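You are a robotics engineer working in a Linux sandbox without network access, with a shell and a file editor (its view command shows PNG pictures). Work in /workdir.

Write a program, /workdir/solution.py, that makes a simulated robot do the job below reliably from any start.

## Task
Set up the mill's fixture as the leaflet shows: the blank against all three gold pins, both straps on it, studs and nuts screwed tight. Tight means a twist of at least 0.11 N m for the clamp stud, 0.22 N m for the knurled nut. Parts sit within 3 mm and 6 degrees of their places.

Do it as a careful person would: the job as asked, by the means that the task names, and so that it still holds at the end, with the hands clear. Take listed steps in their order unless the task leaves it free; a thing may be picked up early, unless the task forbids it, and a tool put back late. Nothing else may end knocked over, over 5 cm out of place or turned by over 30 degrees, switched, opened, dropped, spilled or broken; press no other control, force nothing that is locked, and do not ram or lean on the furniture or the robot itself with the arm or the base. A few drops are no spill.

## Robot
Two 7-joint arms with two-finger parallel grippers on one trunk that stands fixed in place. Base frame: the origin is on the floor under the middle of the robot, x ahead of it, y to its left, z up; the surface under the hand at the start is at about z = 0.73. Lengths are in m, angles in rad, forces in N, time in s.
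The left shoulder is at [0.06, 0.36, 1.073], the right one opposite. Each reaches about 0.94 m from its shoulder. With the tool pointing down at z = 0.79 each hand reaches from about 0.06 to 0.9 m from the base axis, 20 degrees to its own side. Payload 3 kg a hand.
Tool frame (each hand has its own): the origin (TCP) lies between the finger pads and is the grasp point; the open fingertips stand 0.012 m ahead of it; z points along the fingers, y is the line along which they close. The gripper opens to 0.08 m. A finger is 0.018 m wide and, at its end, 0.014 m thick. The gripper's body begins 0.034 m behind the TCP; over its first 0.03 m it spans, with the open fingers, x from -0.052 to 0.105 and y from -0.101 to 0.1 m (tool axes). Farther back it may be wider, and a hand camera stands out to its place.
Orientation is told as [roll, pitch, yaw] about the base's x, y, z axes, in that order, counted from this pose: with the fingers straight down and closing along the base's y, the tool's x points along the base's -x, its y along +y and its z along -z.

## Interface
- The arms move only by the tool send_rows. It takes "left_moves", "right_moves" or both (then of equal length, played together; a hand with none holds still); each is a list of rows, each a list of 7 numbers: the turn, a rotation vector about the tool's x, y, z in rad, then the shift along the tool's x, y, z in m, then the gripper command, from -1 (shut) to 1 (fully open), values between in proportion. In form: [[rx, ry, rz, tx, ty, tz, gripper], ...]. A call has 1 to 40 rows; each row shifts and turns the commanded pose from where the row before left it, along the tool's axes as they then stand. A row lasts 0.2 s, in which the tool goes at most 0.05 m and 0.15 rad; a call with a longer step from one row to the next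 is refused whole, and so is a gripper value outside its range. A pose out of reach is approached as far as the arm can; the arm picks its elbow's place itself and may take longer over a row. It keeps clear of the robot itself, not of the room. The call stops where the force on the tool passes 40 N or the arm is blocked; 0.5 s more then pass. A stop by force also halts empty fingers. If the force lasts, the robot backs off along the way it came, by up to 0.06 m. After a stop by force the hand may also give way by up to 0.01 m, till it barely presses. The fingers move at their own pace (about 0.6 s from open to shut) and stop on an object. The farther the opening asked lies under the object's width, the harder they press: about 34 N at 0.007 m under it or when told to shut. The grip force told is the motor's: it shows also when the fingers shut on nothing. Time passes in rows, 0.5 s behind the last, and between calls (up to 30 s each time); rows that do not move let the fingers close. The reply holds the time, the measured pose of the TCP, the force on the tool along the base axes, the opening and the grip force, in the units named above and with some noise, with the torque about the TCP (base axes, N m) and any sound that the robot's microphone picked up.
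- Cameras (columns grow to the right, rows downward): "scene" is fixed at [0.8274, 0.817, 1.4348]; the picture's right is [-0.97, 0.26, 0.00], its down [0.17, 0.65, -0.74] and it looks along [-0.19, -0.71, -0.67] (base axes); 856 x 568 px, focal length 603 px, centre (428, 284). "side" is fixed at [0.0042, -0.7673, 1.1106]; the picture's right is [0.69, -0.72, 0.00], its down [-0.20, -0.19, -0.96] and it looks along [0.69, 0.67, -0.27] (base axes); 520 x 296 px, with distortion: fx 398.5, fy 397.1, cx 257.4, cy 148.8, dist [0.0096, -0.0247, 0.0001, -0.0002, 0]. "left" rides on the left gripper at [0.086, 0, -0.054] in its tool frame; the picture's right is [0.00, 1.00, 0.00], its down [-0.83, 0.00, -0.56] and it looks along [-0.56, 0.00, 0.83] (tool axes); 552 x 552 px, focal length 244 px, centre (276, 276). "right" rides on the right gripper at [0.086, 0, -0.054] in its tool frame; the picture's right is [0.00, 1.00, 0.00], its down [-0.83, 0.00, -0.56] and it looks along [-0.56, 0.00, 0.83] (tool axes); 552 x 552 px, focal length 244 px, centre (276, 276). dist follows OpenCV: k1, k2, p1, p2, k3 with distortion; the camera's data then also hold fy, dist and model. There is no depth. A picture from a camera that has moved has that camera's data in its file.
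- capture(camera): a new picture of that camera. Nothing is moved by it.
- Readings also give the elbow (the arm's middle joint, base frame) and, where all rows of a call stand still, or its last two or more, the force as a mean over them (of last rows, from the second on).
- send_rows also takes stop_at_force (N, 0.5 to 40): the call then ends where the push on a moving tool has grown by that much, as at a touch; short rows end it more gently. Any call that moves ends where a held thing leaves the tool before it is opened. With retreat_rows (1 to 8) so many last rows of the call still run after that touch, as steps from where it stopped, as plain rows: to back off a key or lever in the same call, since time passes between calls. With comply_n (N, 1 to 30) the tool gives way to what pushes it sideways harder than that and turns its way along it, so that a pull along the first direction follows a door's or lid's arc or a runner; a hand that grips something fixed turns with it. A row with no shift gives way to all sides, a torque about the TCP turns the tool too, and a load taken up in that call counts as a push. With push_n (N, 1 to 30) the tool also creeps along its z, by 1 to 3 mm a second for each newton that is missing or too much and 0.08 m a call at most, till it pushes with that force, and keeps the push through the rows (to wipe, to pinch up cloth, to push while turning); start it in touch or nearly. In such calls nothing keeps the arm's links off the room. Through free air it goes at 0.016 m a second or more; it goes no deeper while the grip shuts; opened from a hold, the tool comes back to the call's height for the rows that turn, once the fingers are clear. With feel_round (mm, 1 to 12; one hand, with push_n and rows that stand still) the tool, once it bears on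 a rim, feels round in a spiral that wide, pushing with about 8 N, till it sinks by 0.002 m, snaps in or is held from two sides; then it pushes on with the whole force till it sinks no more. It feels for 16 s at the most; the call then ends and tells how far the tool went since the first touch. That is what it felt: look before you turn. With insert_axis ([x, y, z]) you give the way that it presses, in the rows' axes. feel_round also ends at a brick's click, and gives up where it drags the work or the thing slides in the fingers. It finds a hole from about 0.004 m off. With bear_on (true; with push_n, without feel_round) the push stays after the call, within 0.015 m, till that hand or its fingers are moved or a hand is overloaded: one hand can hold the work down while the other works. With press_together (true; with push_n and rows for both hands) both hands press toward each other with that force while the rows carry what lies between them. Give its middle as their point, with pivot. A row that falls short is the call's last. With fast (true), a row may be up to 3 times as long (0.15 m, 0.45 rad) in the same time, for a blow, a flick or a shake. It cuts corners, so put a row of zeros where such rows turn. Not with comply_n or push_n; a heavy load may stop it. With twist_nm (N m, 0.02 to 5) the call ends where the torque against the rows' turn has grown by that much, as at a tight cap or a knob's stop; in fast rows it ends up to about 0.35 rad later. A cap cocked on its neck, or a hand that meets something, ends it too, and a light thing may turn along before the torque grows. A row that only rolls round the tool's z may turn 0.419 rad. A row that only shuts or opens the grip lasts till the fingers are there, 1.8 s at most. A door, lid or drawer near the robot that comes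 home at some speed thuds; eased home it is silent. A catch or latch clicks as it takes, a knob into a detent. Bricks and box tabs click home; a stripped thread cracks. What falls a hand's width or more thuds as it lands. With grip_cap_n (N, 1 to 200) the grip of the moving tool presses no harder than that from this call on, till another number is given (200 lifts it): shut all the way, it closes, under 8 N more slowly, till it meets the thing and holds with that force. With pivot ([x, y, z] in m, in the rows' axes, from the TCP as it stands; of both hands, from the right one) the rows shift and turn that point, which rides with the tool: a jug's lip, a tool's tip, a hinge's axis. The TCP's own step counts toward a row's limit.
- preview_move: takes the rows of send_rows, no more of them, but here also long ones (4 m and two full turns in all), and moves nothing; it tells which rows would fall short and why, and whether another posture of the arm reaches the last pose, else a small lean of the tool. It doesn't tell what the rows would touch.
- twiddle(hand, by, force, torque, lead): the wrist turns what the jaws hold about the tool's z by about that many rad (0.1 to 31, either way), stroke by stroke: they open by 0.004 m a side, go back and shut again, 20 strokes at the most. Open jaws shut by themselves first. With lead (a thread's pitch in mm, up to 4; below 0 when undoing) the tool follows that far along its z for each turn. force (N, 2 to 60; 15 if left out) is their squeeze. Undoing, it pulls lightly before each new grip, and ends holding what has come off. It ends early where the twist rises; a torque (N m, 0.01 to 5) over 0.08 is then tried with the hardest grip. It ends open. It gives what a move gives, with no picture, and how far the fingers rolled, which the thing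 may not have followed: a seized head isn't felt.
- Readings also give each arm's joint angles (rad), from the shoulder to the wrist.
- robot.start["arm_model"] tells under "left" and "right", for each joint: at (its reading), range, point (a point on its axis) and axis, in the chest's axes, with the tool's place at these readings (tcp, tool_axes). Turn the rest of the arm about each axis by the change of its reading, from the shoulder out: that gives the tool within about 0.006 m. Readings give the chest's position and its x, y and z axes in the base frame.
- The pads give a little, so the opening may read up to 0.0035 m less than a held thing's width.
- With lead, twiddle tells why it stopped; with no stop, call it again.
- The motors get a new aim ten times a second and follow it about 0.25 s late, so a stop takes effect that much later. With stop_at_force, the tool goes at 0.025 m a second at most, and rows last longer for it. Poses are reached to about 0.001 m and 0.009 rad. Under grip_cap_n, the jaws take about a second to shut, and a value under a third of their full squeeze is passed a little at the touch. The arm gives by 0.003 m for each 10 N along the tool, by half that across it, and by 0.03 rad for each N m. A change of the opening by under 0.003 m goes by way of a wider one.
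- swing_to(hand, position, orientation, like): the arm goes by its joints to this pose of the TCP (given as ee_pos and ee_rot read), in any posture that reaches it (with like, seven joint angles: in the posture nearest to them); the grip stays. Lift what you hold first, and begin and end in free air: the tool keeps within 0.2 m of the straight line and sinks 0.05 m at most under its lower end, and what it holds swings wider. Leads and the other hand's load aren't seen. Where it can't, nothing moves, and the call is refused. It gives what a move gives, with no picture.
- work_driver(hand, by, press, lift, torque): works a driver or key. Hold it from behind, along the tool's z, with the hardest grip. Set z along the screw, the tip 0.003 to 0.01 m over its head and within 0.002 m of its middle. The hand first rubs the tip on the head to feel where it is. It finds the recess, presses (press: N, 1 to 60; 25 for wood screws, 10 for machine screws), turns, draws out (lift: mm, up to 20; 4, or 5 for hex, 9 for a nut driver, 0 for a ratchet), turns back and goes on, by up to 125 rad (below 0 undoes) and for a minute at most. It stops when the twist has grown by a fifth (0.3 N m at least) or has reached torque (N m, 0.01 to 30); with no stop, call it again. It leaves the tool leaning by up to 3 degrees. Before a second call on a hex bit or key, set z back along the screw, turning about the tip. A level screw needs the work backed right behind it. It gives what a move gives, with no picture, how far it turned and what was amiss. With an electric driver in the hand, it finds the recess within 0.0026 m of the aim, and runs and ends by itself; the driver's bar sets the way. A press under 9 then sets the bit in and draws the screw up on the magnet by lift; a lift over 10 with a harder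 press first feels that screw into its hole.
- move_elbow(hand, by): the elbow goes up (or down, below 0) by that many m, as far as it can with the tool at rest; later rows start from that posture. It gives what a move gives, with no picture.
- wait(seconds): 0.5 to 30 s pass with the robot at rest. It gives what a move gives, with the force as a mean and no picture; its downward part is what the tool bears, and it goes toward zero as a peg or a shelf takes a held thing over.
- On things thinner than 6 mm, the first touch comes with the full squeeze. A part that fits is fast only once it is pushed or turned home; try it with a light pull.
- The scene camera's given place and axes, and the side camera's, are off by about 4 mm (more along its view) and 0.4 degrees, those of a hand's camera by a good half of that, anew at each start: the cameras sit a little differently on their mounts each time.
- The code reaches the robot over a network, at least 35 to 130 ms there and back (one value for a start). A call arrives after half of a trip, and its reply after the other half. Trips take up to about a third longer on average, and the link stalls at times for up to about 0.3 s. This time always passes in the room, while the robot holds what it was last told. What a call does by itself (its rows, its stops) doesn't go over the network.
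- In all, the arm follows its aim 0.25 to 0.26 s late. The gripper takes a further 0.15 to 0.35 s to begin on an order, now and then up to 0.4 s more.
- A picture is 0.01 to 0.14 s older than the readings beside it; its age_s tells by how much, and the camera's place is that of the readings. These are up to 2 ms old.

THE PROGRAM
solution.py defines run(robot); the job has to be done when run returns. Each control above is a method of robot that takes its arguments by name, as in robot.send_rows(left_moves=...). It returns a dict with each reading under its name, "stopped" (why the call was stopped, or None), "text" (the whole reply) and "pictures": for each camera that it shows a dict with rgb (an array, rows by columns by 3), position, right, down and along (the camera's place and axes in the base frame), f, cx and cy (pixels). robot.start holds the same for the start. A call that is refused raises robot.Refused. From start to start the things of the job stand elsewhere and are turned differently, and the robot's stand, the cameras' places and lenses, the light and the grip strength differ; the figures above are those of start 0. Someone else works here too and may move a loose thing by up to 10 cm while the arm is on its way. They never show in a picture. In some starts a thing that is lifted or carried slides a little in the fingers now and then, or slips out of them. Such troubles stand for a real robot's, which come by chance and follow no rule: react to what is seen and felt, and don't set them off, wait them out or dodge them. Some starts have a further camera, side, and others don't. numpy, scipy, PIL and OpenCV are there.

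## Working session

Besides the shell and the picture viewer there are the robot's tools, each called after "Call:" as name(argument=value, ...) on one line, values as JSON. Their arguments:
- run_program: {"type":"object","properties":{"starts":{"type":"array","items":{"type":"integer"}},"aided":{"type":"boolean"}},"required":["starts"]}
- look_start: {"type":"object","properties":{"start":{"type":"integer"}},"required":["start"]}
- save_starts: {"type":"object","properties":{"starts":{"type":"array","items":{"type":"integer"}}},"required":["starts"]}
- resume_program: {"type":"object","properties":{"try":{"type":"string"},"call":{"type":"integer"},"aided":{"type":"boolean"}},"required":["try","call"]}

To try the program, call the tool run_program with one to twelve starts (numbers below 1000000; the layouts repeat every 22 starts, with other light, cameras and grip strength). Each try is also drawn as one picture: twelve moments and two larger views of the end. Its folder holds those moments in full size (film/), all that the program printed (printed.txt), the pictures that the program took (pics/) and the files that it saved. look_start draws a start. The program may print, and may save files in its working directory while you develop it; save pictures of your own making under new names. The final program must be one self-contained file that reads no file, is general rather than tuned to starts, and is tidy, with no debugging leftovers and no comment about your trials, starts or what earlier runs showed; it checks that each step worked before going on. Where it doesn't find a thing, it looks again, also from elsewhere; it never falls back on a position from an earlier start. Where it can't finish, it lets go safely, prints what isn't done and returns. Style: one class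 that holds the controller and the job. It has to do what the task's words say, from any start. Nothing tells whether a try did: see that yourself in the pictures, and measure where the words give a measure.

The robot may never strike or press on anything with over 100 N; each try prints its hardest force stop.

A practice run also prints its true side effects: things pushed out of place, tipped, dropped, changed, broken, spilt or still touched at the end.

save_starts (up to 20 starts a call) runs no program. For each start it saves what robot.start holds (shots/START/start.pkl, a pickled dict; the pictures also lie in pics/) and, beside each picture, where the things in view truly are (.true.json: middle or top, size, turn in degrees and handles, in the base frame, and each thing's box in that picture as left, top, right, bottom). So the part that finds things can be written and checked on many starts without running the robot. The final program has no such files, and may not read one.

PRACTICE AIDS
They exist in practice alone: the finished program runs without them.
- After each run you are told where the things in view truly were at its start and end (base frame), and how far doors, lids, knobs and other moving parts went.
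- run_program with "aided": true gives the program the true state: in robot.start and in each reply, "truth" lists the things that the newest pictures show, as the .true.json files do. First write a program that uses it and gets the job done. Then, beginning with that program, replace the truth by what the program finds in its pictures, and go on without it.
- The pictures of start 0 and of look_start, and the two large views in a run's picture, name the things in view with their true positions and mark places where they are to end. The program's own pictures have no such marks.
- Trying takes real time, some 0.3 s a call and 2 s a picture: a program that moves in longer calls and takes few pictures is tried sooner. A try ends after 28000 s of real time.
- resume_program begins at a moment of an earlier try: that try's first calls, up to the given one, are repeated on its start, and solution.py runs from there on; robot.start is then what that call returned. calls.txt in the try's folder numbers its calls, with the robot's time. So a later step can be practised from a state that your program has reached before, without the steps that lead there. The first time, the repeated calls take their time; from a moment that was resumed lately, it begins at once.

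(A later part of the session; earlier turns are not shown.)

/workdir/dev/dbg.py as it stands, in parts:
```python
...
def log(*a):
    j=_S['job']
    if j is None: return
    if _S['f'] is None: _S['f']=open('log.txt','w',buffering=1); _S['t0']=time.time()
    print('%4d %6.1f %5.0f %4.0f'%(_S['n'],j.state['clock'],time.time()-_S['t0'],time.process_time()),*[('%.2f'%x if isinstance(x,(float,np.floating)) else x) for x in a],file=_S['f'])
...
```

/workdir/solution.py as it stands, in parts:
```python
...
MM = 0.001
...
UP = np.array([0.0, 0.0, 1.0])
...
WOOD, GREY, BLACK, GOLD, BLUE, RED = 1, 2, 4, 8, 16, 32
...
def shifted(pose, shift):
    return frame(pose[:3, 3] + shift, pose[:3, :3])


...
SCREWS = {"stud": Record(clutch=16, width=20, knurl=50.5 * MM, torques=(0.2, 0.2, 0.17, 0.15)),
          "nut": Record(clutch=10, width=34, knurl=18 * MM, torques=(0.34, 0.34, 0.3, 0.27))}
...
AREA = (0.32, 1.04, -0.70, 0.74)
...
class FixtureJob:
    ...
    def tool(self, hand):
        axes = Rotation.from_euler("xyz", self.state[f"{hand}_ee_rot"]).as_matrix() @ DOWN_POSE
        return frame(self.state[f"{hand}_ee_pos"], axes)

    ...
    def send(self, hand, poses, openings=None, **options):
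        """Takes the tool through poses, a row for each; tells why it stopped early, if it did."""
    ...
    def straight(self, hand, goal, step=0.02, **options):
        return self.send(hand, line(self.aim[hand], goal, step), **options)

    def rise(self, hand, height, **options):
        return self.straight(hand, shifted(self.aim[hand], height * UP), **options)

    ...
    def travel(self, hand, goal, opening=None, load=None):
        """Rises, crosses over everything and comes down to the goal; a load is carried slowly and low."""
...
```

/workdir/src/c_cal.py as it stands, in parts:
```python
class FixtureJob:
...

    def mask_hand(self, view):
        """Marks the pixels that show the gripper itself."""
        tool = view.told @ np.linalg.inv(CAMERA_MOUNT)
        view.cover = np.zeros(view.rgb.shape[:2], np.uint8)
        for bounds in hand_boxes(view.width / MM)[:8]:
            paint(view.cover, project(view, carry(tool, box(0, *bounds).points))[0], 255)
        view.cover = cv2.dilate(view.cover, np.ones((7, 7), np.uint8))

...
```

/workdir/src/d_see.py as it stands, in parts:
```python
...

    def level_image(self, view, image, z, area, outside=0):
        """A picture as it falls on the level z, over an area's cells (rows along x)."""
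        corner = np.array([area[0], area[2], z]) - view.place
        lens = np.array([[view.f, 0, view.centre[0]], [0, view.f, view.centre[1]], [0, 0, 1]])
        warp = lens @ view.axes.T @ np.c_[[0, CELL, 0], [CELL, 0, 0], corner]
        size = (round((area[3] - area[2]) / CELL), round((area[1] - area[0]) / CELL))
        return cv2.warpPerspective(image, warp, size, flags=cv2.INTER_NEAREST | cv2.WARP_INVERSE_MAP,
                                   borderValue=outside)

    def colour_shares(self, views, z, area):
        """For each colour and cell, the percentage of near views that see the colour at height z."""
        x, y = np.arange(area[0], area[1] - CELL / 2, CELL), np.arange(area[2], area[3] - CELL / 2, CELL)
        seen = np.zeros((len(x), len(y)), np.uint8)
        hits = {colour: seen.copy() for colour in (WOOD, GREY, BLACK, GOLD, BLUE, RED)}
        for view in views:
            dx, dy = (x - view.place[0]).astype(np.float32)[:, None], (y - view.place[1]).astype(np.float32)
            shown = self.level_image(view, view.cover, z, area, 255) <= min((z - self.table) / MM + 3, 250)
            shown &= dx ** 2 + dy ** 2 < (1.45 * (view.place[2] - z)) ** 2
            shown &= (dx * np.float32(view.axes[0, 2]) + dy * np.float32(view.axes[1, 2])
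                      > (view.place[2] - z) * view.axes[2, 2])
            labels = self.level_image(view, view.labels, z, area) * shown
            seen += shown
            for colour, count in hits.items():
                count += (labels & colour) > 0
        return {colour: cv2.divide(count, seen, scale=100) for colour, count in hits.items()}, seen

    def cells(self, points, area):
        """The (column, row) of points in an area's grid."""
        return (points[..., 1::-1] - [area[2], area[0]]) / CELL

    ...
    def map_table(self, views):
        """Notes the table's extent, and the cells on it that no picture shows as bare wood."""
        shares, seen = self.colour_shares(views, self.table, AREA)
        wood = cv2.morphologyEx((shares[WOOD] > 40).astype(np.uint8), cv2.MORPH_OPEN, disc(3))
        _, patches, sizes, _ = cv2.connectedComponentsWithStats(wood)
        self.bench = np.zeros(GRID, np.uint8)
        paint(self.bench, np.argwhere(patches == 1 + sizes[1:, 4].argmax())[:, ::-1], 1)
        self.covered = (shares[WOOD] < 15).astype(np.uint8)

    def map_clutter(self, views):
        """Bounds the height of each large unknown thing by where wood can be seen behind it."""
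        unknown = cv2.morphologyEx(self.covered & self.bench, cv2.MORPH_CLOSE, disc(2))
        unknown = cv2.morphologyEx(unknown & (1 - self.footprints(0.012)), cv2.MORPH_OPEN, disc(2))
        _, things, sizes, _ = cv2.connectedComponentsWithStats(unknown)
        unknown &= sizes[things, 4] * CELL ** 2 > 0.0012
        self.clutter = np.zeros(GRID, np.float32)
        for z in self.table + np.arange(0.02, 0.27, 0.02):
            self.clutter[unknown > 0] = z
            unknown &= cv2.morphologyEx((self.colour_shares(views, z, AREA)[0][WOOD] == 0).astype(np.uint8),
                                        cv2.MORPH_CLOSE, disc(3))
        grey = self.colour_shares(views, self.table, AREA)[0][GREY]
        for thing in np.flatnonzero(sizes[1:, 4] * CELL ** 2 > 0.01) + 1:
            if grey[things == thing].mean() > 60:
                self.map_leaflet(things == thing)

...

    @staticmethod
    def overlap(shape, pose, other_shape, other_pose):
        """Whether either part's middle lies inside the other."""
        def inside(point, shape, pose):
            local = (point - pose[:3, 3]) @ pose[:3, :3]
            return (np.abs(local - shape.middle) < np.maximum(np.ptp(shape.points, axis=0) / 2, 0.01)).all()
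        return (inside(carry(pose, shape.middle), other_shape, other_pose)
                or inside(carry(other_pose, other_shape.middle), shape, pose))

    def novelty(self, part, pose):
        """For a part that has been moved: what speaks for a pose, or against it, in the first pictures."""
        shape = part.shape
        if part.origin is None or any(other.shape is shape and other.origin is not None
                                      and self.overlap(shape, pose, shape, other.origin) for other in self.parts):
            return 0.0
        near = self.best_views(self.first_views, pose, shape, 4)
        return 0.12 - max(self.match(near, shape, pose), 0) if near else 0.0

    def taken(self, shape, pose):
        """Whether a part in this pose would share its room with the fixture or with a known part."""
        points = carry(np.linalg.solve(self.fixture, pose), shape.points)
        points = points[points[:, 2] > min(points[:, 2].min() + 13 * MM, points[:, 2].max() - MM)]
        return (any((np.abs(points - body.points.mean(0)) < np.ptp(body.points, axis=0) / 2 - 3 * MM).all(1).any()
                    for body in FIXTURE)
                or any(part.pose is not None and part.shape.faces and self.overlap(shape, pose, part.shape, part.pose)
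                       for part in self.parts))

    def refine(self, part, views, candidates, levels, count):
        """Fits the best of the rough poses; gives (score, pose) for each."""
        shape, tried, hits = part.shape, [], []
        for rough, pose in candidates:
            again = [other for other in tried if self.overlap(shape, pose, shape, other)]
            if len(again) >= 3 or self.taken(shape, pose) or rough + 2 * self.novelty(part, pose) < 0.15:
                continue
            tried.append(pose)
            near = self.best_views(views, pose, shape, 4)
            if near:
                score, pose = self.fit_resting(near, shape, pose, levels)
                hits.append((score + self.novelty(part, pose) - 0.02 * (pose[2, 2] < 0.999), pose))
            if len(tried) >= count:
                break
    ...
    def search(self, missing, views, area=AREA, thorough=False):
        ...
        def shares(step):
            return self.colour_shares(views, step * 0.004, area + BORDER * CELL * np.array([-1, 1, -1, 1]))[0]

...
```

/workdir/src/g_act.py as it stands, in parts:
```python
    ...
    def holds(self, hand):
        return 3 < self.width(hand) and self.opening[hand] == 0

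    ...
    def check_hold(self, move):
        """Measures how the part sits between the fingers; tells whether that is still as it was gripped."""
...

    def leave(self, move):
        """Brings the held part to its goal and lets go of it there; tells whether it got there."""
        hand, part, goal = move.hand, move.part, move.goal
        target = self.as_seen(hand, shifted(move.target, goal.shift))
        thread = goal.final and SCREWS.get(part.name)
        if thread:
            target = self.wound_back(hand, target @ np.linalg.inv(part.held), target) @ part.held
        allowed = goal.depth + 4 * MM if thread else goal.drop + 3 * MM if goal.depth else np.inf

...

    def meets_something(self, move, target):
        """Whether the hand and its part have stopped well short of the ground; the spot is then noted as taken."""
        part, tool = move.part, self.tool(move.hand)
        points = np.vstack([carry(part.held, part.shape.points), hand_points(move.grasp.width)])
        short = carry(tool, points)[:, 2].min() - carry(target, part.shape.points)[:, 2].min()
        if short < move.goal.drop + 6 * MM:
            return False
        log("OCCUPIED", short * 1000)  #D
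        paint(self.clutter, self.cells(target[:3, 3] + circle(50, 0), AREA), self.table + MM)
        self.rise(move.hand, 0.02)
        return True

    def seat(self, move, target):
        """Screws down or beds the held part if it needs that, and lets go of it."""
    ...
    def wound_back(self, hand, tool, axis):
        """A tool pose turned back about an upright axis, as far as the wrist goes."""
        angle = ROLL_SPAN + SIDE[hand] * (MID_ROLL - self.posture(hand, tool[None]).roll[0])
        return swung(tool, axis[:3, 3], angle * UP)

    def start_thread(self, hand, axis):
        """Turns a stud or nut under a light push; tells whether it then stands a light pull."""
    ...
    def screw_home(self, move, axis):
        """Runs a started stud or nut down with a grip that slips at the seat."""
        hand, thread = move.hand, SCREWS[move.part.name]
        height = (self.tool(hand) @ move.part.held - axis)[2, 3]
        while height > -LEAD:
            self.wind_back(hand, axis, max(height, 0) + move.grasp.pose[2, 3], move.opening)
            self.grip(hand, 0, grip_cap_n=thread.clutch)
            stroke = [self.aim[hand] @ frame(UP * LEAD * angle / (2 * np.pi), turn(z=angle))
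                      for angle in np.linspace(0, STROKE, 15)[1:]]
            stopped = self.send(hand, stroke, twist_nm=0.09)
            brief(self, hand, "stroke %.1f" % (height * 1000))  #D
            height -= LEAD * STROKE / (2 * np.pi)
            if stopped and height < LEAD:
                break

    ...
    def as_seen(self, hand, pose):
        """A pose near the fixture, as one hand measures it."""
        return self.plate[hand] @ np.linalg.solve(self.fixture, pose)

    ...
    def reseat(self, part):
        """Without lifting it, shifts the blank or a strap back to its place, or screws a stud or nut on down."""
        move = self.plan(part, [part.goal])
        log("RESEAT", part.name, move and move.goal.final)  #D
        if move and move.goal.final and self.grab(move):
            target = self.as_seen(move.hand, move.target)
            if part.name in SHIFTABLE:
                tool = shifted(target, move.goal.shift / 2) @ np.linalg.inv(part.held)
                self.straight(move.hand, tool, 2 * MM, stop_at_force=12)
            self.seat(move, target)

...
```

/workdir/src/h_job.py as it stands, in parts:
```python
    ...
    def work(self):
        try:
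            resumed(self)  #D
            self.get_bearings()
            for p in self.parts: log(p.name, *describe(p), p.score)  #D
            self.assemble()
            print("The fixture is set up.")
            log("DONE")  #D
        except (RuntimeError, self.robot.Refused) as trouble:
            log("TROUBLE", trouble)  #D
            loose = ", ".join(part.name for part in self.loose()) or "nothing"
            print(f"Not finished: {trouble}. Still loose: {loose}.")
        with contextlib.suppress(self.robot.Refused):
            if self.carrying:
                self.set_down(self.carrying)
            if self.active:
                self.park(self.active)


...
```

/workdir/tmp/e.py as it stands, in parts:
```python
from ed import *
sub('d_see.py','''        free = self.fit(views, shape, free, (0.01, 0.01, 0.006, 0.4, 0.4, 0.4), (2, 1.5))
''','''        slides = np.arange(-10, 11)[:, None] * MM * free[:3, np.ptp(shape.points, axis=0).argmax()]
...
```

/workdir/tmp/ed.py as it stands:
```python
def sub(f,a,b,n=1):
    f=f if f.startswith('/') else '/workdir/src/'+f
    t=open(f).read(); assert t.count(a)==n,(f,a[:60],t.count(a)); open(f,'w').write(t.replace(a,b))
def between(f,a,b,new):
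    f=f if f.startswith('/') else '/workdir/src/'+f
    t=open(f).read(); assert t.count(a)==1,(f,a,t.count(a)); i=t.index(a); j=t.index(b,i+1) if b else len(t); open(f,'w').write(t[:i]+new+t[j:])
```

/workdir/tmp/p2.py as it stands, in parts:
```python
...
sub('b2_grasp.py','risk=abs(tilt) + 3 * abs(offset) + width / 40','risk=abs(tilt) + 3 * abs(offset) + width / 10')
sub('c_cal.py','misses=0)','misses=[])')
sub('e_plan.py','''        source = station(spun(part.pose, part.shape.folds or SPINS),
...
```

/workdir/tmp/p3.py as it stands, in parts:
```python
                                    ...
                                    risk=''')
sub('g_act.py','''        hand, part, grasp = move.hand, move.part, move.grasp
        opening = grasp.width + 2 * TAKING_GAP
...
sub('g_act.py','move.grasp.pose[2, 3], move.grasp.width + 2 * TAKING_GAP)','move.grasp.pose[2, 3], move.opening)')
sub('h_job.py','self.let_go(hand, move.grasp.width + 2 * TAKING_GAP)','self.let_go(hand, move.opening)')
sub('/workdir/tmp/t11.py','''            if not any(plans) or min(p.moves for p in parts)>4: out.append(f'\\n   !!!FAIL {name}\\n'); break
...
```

```bash
cd /workdir; cat src/e_plan.py; cat tmp/ed.py; cat tmp/lint.py; cat dev/resume.txt
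```

```text
    def posture(self, hand, tools):
        """How the arm stands, elbow up, at each tool pose; the risk is infinite where it cannot."""
        x, z = tools[:, :3, 0], tools[:, :3, 2]
        flange = tools[:, :3, 3] - 0.207 * z - self.shoulder[hand]
        forearm = unit(flange) - 0.4 * UP
        for _ in range(4):
            outward = unit(forearm - z * (forearm * z).sum(1, keepdims=True))
            wrist = flange - 0.088 * outward
            span = np.linalg.norm(wrist, axis=1, keepdims=True)
            dip = 0.212 + np.arccos(np.minimum((span ** 2 + 0.0476) / (0.7856 * span), 1))
            across = unit(np.cross(UP, wrist))
            forearm = (wrist * np.cos(dip) + np.cross(across, wrist) * np.sin(dip)) / span
        span, bend = span[:, 0], np.minimum((np.cross(forearm, z) * across).sum(1), (outward * forearm).sum(1))
        roll = SIDE[hand] * np.arctan2((np.cross(outward, x) * z).sum(1), -(outward * x).sum(1))
        roll = (roll - MID_ROLL + np.pi) % (2 * np.pi) - np.pi
        risk = 40 * np.maximum(span - 0.695, 0) + np.maximum(0.5 - bend, 0) + 0.2 * (roll / ROLL_SPAN) ** 6
        risk[(span > 0.713) | (span < 0.25) | (bend < 0.2) | (np.abs(roll) > ROLL_SPAN)
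             | (SIDE[hand] * tools[:, 1, 3] < -0.27)] = np.inf
        return Record(risk=risk, wrist=wrist + self.shoulder[hand], forearm=forearm, aside=np.cross(outward, z),
                      roll=roll + MID_ROLL, bend=bend)

    def height_maps(self, without=None, below=np.inf):
        """The height of everything but one part on a fine grid, a layer for each of the MARGINS."""
        heights = cv2.resize(np.maximum(self.clutter, np.float32(self.table)), None, fx=2, fy=2)
        bodies = [carry(pose, body.points) for pose, body in self.bodies(without)]
        for points in sorted(bodies, key=lambda points: points[:, 2].max()):
            if points[:, 2].min() < below:
                paint(heights, 2 * self.cells(points, AREA), points[:, 2].max())
        return cv2.merge([cv2.dilate(heights, disc(2 * beside / CELL)) + above for beside, above, _ in MARGINS])

    def intrusion(self, maps, poses, points):
        """How deep points that ride on each pose reach into each layer of the height maps.

        A second map, stacked after the first, holds for the points that are low enough to go under the plate.
        """
        to_grid = np.array([[0, 2, 0, -2 * AREA[2]], [2, 0, 0, -2 * AREA[0]], [0, 0, CELL, 0]]) / CELL
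        rows, points = (to_grid @ poses).astype(np.float32), np.c_[points, np.ones(len(points))].astype(np.float32)
        depths = np.empty((len(poses), len(MARGINS)))
        for first in range(0, len(poses), 200):
            column, row, z = rows[first:first + 200].transpose(1, 0, 2) @ points.T
            if len(maps) > 2 * GRID[0]:
                row[z < self.table + UNDERCUT] += 2 * GRID[0]
            layers = cv2.split(cv2.remap(maps, column, row, cv2.INTER_NEAREST, borderMode=cv2.BORDER_REPLICATE))
            depths[first:first + 200] = np.transpose([(layer - z).max(1) for layer in layers])
        return depths

    def arm_intrusion(self, maps, hand, tools):
        """The same for the undersides of the wrist and the forearm."""
        arm, poses = self.posture(hand, tools), np.tile(np.eye(4), (len(BOWLS), len(tools), 1, 1))
        poses[..., :3, 3] = [arm.wrist - back * arm.forearm + left * arm.aside for back, left in BOWLS]
        return self.intrusion(maps, poses.reshape(-1, 4, 4), BOWL).reshape(len(BOWLS), len(tools), -1).max(0)

    def rate(self, station, grasps, maps):
        """For each hand and grasp: the least risk of holding a part at a station, and in which of its poses."""
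        tools = station.poses @ np.array([grasp.pose for grasp in grasps])[:, None]
        tools[..., 2, 3] += station.drop
        usable = np.array([grasp.tilt <= station.tilt and grasp.offset <= station.offset for grasp in grasps])[:, None]
        usable = usable & (tools[..., 2, 2] < -0.45) & (np.abs(tools[..., 2, 1]) < 0.45)
        risks, tools = np.full((2, *usable.shape), np.inf), tools[usable]
        widths = np.array([grasp.width + 2 * station.gap for grasp in grasps])[np.nonzero(usable)[0]]
        reach = np.array([self.posture(hand, tools).risk for hand in HANDS])
        depths = np.full((2, len(tools), len(MARGINS)), np.inf)
        shifts = np.linspace(0, station.shift, int(np.ceil(np.linalg.norm(station.shift) / 0.015)) + 1)
        for width in set(widths):
            able = (widths == width) & (reach.min(0) < np.inf)
            depths[:, able] = np.max([self.intrusion(maps, frame(shift) @ tools[able], hand_points(width))
                                      for shift in shifts], axis=0)
        for index, hand in enumerate(HANDS):
            able = (reach[index] < np.inf) & (depths[index, :, 0] <= 0)
            if able.any():
                depths[index, able] = np.maximum(depths[index, able], self.arm_intrusion(maps, hand, tools[able]))
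        for missed in station.misses:
            reach += 2 * (np.abs((tools - missed) * [1, 1, 1, 20]).max((1, 2)) < 0.4)
        risks[:, usable] = (reach + 0.5 * (1 + tools[:, 2, 2]) + 3 * np.abs(tools[:, 2, 1]) + station.risk
                            + np.where(depths > 0, [margin[2] for margin in MARGINS], 0).sum(2))
        return risks.min(2), risks.argmin(2)

    def way_out(self, part, maps):
        """The shortest level shift that frees a part from what overhangs it."""
        points = carry(part.pose, part.shape.points)
        rim = shadow(points)
        if self.intrusion(maps, frame(UP * (points[:, 2].max() + 4 * MM))[None], rim)[0, 0] < 0:
            return np.zeros(3)
        shifts = np.vstack([circle(length, 0) for length in range(3, 100, 3)])
        poses = np.array([frame(shift + UP * (points[:, 2].min() + 5 * MM)) for shift in shifts])
        free = self.intrusion(maps, poses, rim)[:, 1] < 0
        return shifts[free.argmax()] * free.any()

    def free_spots(self, part):
        """Places on the table, within reach of both hands if possible, each with its risk."""
        bare = np.zeros(GRID, np.uint8)
        for pose, body in self.bodies(part):
            paint(bare, self.cells(carry(pose, body.points), AREA), 1)
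        bare = self.bench & (1 - bare) & (self.clutter == 0)
        room = np.minimum(cv2.distanceTransform(bare, cv2.DIST_L2, 5) * CELL, 0.08)
        places = np.dstack([*np.indices(GRID) * CELL, np.zeros(GRID)]) + [AREA[0], AREA[2], self.table]
        reach = np.max([np.linalg.norm((places - shoulder)[..., :2], axis=2) for shoulder in self.shoulder.values()], 0)
        way = np.linalg.norm(places - middle_of(part), axis=2)
        risk = np.where(room > 0.025, 8 * (0.08 - room) + 3 * np.maximum(reach - 0.72, 0) + 0.3 * way, np.inf)
        spots = []
        while len(spots) < 6 and risk.min() < np.inf:
            cell = np.unravel_index(risk.argmin(), GRID)
            spots.append((places[cell], risk[cell]))
            risk[np.linalg.norm(places - places[cell], axis=2) < 0.08] = np.inf
        return spots

    def stopovers(self, part, ways, maps):
        """Stations at which a part can be set down to be gripped anew: on the table, or in a free hole."""
        shape, stations, spots = part.shape, [], self.free_spots(part)
        for rest, falling in ways:
            on_axis = rest is UPRIGHT and not shape.folds
            spins, ground = SPINS if on_axis else shape.folds or 2, shadow(carry(resting(shape, rest), shape.points))
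            for place, risk in [] if on_axis and part.name == "stud" else spots:
                turns = spun(frame(place), 1 if on_axis else 12)
                for pose in turns[self.intrusion(maps, turns, ground + 0.01 * UP)[:, 3] < 0]:
                    stations.append(station(spun(pose @ resting(shape, rest), spins), risk=risk))
                    if falling is not None:
                        stations.append(let_fall(stations[-1], poses=spun(pose @ resting(shape, falling), spins)))
            for hole in [*POSTS, BALL] if on_axis and part.name in SPIGOTS else []:
                mouth, depth = self.fixture @ frame(np.r_[hole, 0] * MM), SPIGOTS[part.name] * MM
                if self.intrusion(maps, mouth[None], circle(5, 5))[0, 0] < 0:
                    poses = spun(shifted(mouth, -depth * UP), SPINS)
                    stations.append(station(poses, depth=depth, push=14, risk=0.8, gap=LEAVING_GAP))
                    stations.append(let_fall(stations[-1]))
        return stations

    def goal(self, name, place, yaw, depth):
        pose = self.fixture @ frame(np.multiply(place, MM), turn(z=yaw))
        return station(spun(pose, KINDS[name].folds or SPINS), final=True, depth=depth * MM, gap=LEAVING_GAP,
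                       **LIMITS.get(name, {}))

    def plan(self, part, goals):
        """The first move of the surest way that takes a part to one of the goals, or None."""
        goals = goals + [let_fall(goal) for goal in goals if part.name in PEGS]
        return self.plan_with(part, goals, TAKING_GAP) or self.plan_with(part, goals, TIGHT_GAP)

    def plan_with(self, part, goals, gap):
        """Plans with more and more grips and stopovers, till the way is good enough."""
        maps, move, stations = self.height_maps(part), None, []
        source = station(spun(part.pose, part.shape.folds or SPINS), gap=gap, misses=part.misses,
                         shift=np.zeros(3) if part.goal else self.way_out(part, maps))
        for limit, ways, good in ((0.45, None, 0.9), (np.inf, None, 2.2), (np.inf, [(UPRIGHT, None)], 5.5),
                                  (np.inf, TURNOVERS[part.name], np.inf)):
            grasps = [grasp for grasp in grasps_of(part.name) if grasp.risk < limit]
            added = [source, *goals] if ways is None else self.stopovers(part, ways, maps)
            stations = added if ways is None else stations + added
            for place in added:
                place.risks, place.turns = self.rate(place, grasps, maps)
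            leaving = np.array([place.risks for place in stations])
            taking = np.array([(place.settled or place).risks for place in stations]) + [g.risk for g in grasps]
            onward = np.array([0 if place.final else np.inf for place in stations])
            for _ in range(5):
                onward[0] = np.inf
                ahead = leaving + onward[:, None, None]
                totals = taking + ahead.min(0)
                onward = np.minimum(onward, totals.min((1, 2)) + DETOUR)
            if totals[0].min() < np.inf:
                hand, grasp = np.unravel_index(totals[0].argmin(), totals[0].shape)
                goal = stations[ahead[:, hand, grasp].argmin()]
                move = Record(part=part, hand=HANDS[hand], grasp=grasps[grasp], opening=grasps[grasp].width + 2 * gap,
                              source=source.poses[source.turns[hand, grasp]], shift=source.shift, goal=goal,
                              target=goal.poses[goal.turns[hand, grasp]], risk=totals[0].min(), entry=np.zeros(3))
                if move.risk < good:
                    break
        return move

    def plan_drag(self, part, pinches, under):
        """A move that drags a part to where it can be gripped, or at least has more room; else None.

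        With under, the fingertips may reach under the plate: they then slide in along the way of the drag.
        """
        maps, points = self.height_maps(part), carry(part.pose, part.shape.points)
        floor = (np.abs(maps[..., 0] - points[:, 2].min()) < 5 * MM) & cv2.resize(self.bench, None, fx=2, fy=2)
        room = cv2.distanceTransform(floor, cv2.DIST_L2, 5).clip(0, 40) * CELL / 2
        whole = np.vstack([self.height_maps(below=z) for z in (np.inf, self.table + UNDERCUT)[:1 + under]])

        def risks_of(grasps, heights, offset=0, **traits):
            poses = spun(shifted(part.pose, offset), 1 if grasps is pinches else part.shape.folds or SPINS)
            return self.rate(station(poses, **traits), grasps, heights)[0] + [grasp.risk for grasp in grasps]

        risks = risks_of(pinches, whole, misses=part.misses).min(0)
        pinches, moves = [pinches[index] for index in np.argsort(risks)[:200] if risks[index] < np.inf], []
        for shift in np.vstack([circle(length, 0, corners=16) for length in (20, 45, 80)]) if pinches else []:
            path = sample(room, 2 * self.cells(shadow(points) + np.linspace(0, shift, 16)[:, None], AREA))
            blocked = (path == 0).sum(1)
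            if blocked[-1] or blocked.max() > blocked[0] * (1 + under):
                continue
            risks = risks_of(pinches, whole if under else maps, shift=shift, misses=part.misses)
            risks[risks_of(pinches, maps, shift) == np.inf] = np.inf
            if risks.min() < np.inf:
                hand, pinch = np.unravel_index(risks.argmin(), risks.shape)
                reach = min(np.linalg.norm(points[0] + shift - shoulder) for shoulder in self.shoulder.values())
                onward = min(risks_of(grasps_of(part.name), maps, shift).min(), 8)
                moves.append(Record(part=part, hand=HANDS[hand], grasp=pinches[pinch], source=part.pose, shift=shift,
                                    opening=pinches[pinch].width + 2 * TAKING_GAP, entry=shift * under,
                                    risk=risks.min() + onward - 60 * path[-1].min() + 20 * max(reach - 0.72, 0)))
        return min(moves, key=lambda move: move.risk, default=None)
def sub(f,a,b,n=1):
    f=f if f.startswith('/') else '/workdir/src/'+f
    t=open(f).read(); assert t.count(a)==n,(f,a[:60],t.count(a)); open(f,'w').write(t.replace(a,b))
def between(f,a,b,new):
    f=f if f.startswith('/') else '/workdir/src/'+f
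    t=open(f).read(); assert t.count(a)==1,(f,a,t.count(a)); i=t.index(a); j=t.index(b,i+1) if b else len(t); open(f,'w').write(t[:i]+new+t[j:])
import ast,re,sys
t=open('/workdir/solution.py').read(); T=ast.parse(t)
names=[n.name for n in ast.walk(T) if isinstance(n,(ast.FunctionDef,ast.ClassDef))]
names+=[x.id for n in T.body if isinstance(n,ast.Assign) for g in n.targets for x in ast.walk(g) if isinstance(x,ast.Name)]
for n in names:
    if len(re.findall(r'\b'+n+r'\b',t))<2: print('unused',n)
for f in ast.walk(T):
    if isinstance(f,ast.FunctionDef):
        st={x.id for x in ast.walk(f) if isinstance(x,ast.Name) and isinstance(x.ctx,ast.Store)}|{a.arg for a in f.args.args}
        ld={x.id for x in ast.walk(f) if isinstance(x,ast.Name) and isinstance(x.ctx,ast.Load)}
        if st-ld-{'_'}: print(f.name,'unused locals',st-ld-{'_'})
        if f.end_lineno-f.lineno>38: print('long',f.name,f.end_lineno-f.lineno)
for i,l in enumerate(t.splitlines(),1):
    if len(l)>120: print('line',i,len(l),l[:70])
print(len(t.splitlines()),'lines',len(t),'chars')
/workdir/runs/016_start9/0281_cp.z
/workdir/runs/016_start18/0190_cp.z
```

```bash
cd /workdir; cp -r src tmp/src_027; cd tmp; cat > edit28.py <<'EOF'
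from ed import *
between('g_act.py','    def leave(self, move):','    def meets_something(', '''    @staticmethod
    def tool_over(move, target, height):
        """The tool pose that holds the move's part so high over a target."""
        return shifted(target, height * UP) @ np.linalg.inv(move.part.held)

    def height_over(self, move, target):
        return (self.tool(move.hand) @ move.part.held - target)[2, 3]

    def leave(self, move):
        """Brings the held part to its goal and lets go of it there; tells whether it got there."""
        hand, part, goal = move.hand, move.part, move.goal
        target = self.as_seen(hand, shifted(move.target, goal.shift))
        thread = goal.final and SCREWS.get(part.name)
        if thread:
            target = self.wound_back(hand, self.tool_over(move, target, 0), target) @ part.held
        allowed = goal.depth + 4 * MM if thread else goal.drop + 3 * MM if goal.depth else np.inf
        for attempt in range(3):
            above = self.tool_over(move, target, goal.depth + 0.025 if goal.depth else 0.04)
            if not self.travel(hand, above, load=part):
                return False
            if not self.holds(hand) or not self.check_hold(move) and goal.final:
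                return False
            for height in (goal.depth + 0.013, goal.depth + 0.006, goal.drop or -6 * MM):
                if self.straight(hand, self.tool_over(move, target, height), stop_at_force=goal.push):
                    break
            if not goal.depth and self.meets_something(move, target):
                return False
            log("touch", self.height_over(move, target) * 1000, (self.tool(hand) - self.tool_over(move, target, 0))[:2, 3] * 1000, self.state[hand + "_ft_force"])  #D
            if self.holds(hand) and (self.height_over(move, target) > allowed or thread and attempt):
                self.feel_in(move, target, allowed)
            if not self.holds(hand):
                return False
            if self.height_over(move, target) < allowed and (not thread or self.start_thread(hand, target)):
                break
            self.rise(hand, goal.depth + 0.02 - self.height_over(move, target), stop_at_force=15)
        else:
            return False
        too_low = goal.drop - 2 * MM - self.height_over(move, target)
        if goal.drop and too_low > 0:
            self.rise(hand, too_low)
        self.seat(move, target)
        return True

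    def feel_in(self, move, target, allowed):
        """Feels round with the held part for the hole or the stud that it has missed."""
        hand = move.hand
        self.send(hand, [self.aim[hand]] * 2, push_n=max(move.goal.push, 8), feel_round=3,
                  insert_axis=(-self.aim[hand][2, :3]).tolist())
        log("felt", self.height_over(move, target) * 1000, (self.tool(hand) - self.tool_over(move, target, 0))[:2, 3] * 1000, self.state[hand + "_ft_force"])  #D
        if move.part.name == "strap" and self.height_over(move, target) < allowed:
            self.straight(hand, self.tool_over(move, target, 2 * MM), 2 * MM, stop_at_force=15)
            self.straight(hand, self.tool_over(move, target, -MM), stop_at_force=10)

''')
sub('g_act.py','height = (self.tool(hand) @ move.part.held - axis)[2, 3]','height = self.height_over(move, axis)')
sub('g_act.py','tool = shifted(target, move.goal.shift / 2) @ np.linalg.inv(part.held)','tool = self.tool_over(move, shifted(target, move.goal.shift / 2), 0)')
sub('d_see.py','''        shares, seen = self.colour_shares(views, self.table, AREA)
        wood = cv2.morphologyEx((shares[WOOD] > 40)''','''        shares = self.colour_shares(views, self.table, AREA)
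        wood = cv2.morphologyEx((shares[WOOD] > 40)''')
sub('d_see.py','for colour, count in hits.items()}, seen','for colour, count in hits.items()}')
sub('d_see.py','self.colour_shares(views, z, AREA)[0][WOOD]','self.colour_shares(views, z, AREA)[WOOD]')
sub('d_see.py','self.colour_shares(views, self.table, AREA)[0][GREY]','self.colour_shares(views, self.table, AREA)[GREY]')
sub('d_see.py','np.array([-1, 1, -1, 1]))[0]','np.array([-1, 1, -1, 1]))')
sub('h_job.py','except (RuntimeError, self.robot.Refused) as trouble:','except (RuntimeError, ValueError, cv2.error, self.robot.Refused) as trouble:')
EOF
python edit28.py; grep -n "colour_shares" ../src/* ../dev/dbg.py rp.py t50.py t57.py t11.py; rm ../dev/stress.txt; cd ..; python tmp/build.py final; python tmp/lint.py; grep -n "#" solution.py; grep -nE "log\(|dbg|keep_view|brief|checkpoint|resumed|attach|open\(" solution.py
```

```text
../src/d_see.py:155:    def colour_shares(self, views, z, area):
../src/d_see.py:190:        shares = self.colour_shares(views, self.table, AREA)
../src/d_see.py:206:            unknown &= cv2.morphologyEx((self.colour_shares(views, z, AREA)[WOOD] == 0).astype(np.uint8),
../src/d_see.py:208:        grey = self.colour_shares(views, self.table, AREA)[GREY]
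../src/d_see.py:347:            return self.colour_shares(views, step * 0.004, area + BORDER * CELL * np.array([-1, 1, -1, 1]))
1829 lines
unused run
unused __init__
mask_hand unused locals {'self'}
level_image unused locals {'self'}
cells unused locals {'self'}
1829 lines 101663 chars
113:# The fixture's frame: x ahead, y to the left, the origin on the plate under the blank's middle.
195:# The grip that slips at the seat, the knurl's width and the height to grip it at, and the torques to try.
201:# The leaflet's steps: the part, its place on the fixture, its yaw, and how deep it goes in or on.
209:# What is looked over before the blank, before each nut and at the end.
217:# Clearances round the hand, as (beside, above, the cost of falling short of them).
228:# Further ways to set a part down for a new grip: its rest, and a pose from which it may fall into that.
238:# The underside of the wrist and the forearm: bowls, each so far back from the wrist and so far to its left.
522:    # Cameras
1180:    # Moving
1314:    # Looking
1384:    # Finding a part again
1437:    # Taking and leaving
1606:    # Screwing and bedding
1677:    # Checking
1746:    # The job
554:        yellow = np.clip(128 + 100 * np.log(rgb[..., 1] / rgb[..., 2]), 0, 255).astype(np.uint8)
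619:        yellow = np.log(rgb[:, 1] / rgb[:, 2])
626:        red, yellow = np.log(r / g), np.log(g / b)
```

```bash
cd /workdir/tmp; export OMP_NUM_THREADS=1 OPENBLAS_NUM_THREADS=1; cat > edit29.py <<'EOF'
from ed import *
sub('c_cal.py','    def mask_hand(self, view):','    @staticmethod\n    def mask_hand(view):')
sub('d_see.py','    def level_image(self, view, image, z, area, outside=0):','    @staticmethod\n    def level_image(view, image, z, area, outside=0):')
sub('d_see.py','    def cells(self, points, area):','    @staticmethod\n    def cells(points, area):')
EOF
python edit29.py; cat t57.py | head -30; timeout 560 python t57.py 2>&1 | tail -25 | cut -c1-200; cd ..; python tmp/build.py final; python tmp/lint.py
```

```text
from t5 import *
for s in range(22):
    j=setup(s); t1=time.time(); j.map_table(j.views); j.search(j.parts,j.views); j.map_clutter(j.views)
    old=pickle.load(open(f'found{s}.pkl','rb'))
    w=min((p for p in j.parts if p.shape.faces),key=lambda p:p.score)
    print(s,'%.0fs'%(time.time()-t1),'weakest',w.name,'%.2f'%w.score,*report(j,s),flush=True)
    pickle.dump([(p.name,p.pose,p.score) for p in j.parts],open(f'found{s}.pkl','wb'))
0 19s weakest ball 0.54
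1 19s weakest ball 0.46
2 24s weakest ball 0.41
3 14s weakest stud 0.60
4 17s weakest ball 0.42
5 21s weakest ball 0.47 block e[ 1.3 -0.2 -0.7] tilt 0/4 dyaw 1 s0.68
6 14s weakest washer 0.48
7 21s weakest stud 0.54
8 14s weakest block 0.50
9 15s weakest stud 0.59
10 16s weakest stud 0.55
11 15s weakest stud 0.60
12 14s weakest washer 0.56
13 16s weakest stud 0.55
14 19s weakest ball 0.53 block e[ 0.2 -1.4 -0.1] tilt 0/4 dyaw 1 s0.66
15 20s weakest stud 0.57
16 13s weakest ball 0.57
17 23s weakest ball 0.56
18 28s weakest ball 0.51
19 16s weakest block 0.57
20 11s weakest stud 0.60
21 17s weakest ball 0.53
1832 lines
unused run
unused __init__
1832 lines 101699 chars
```

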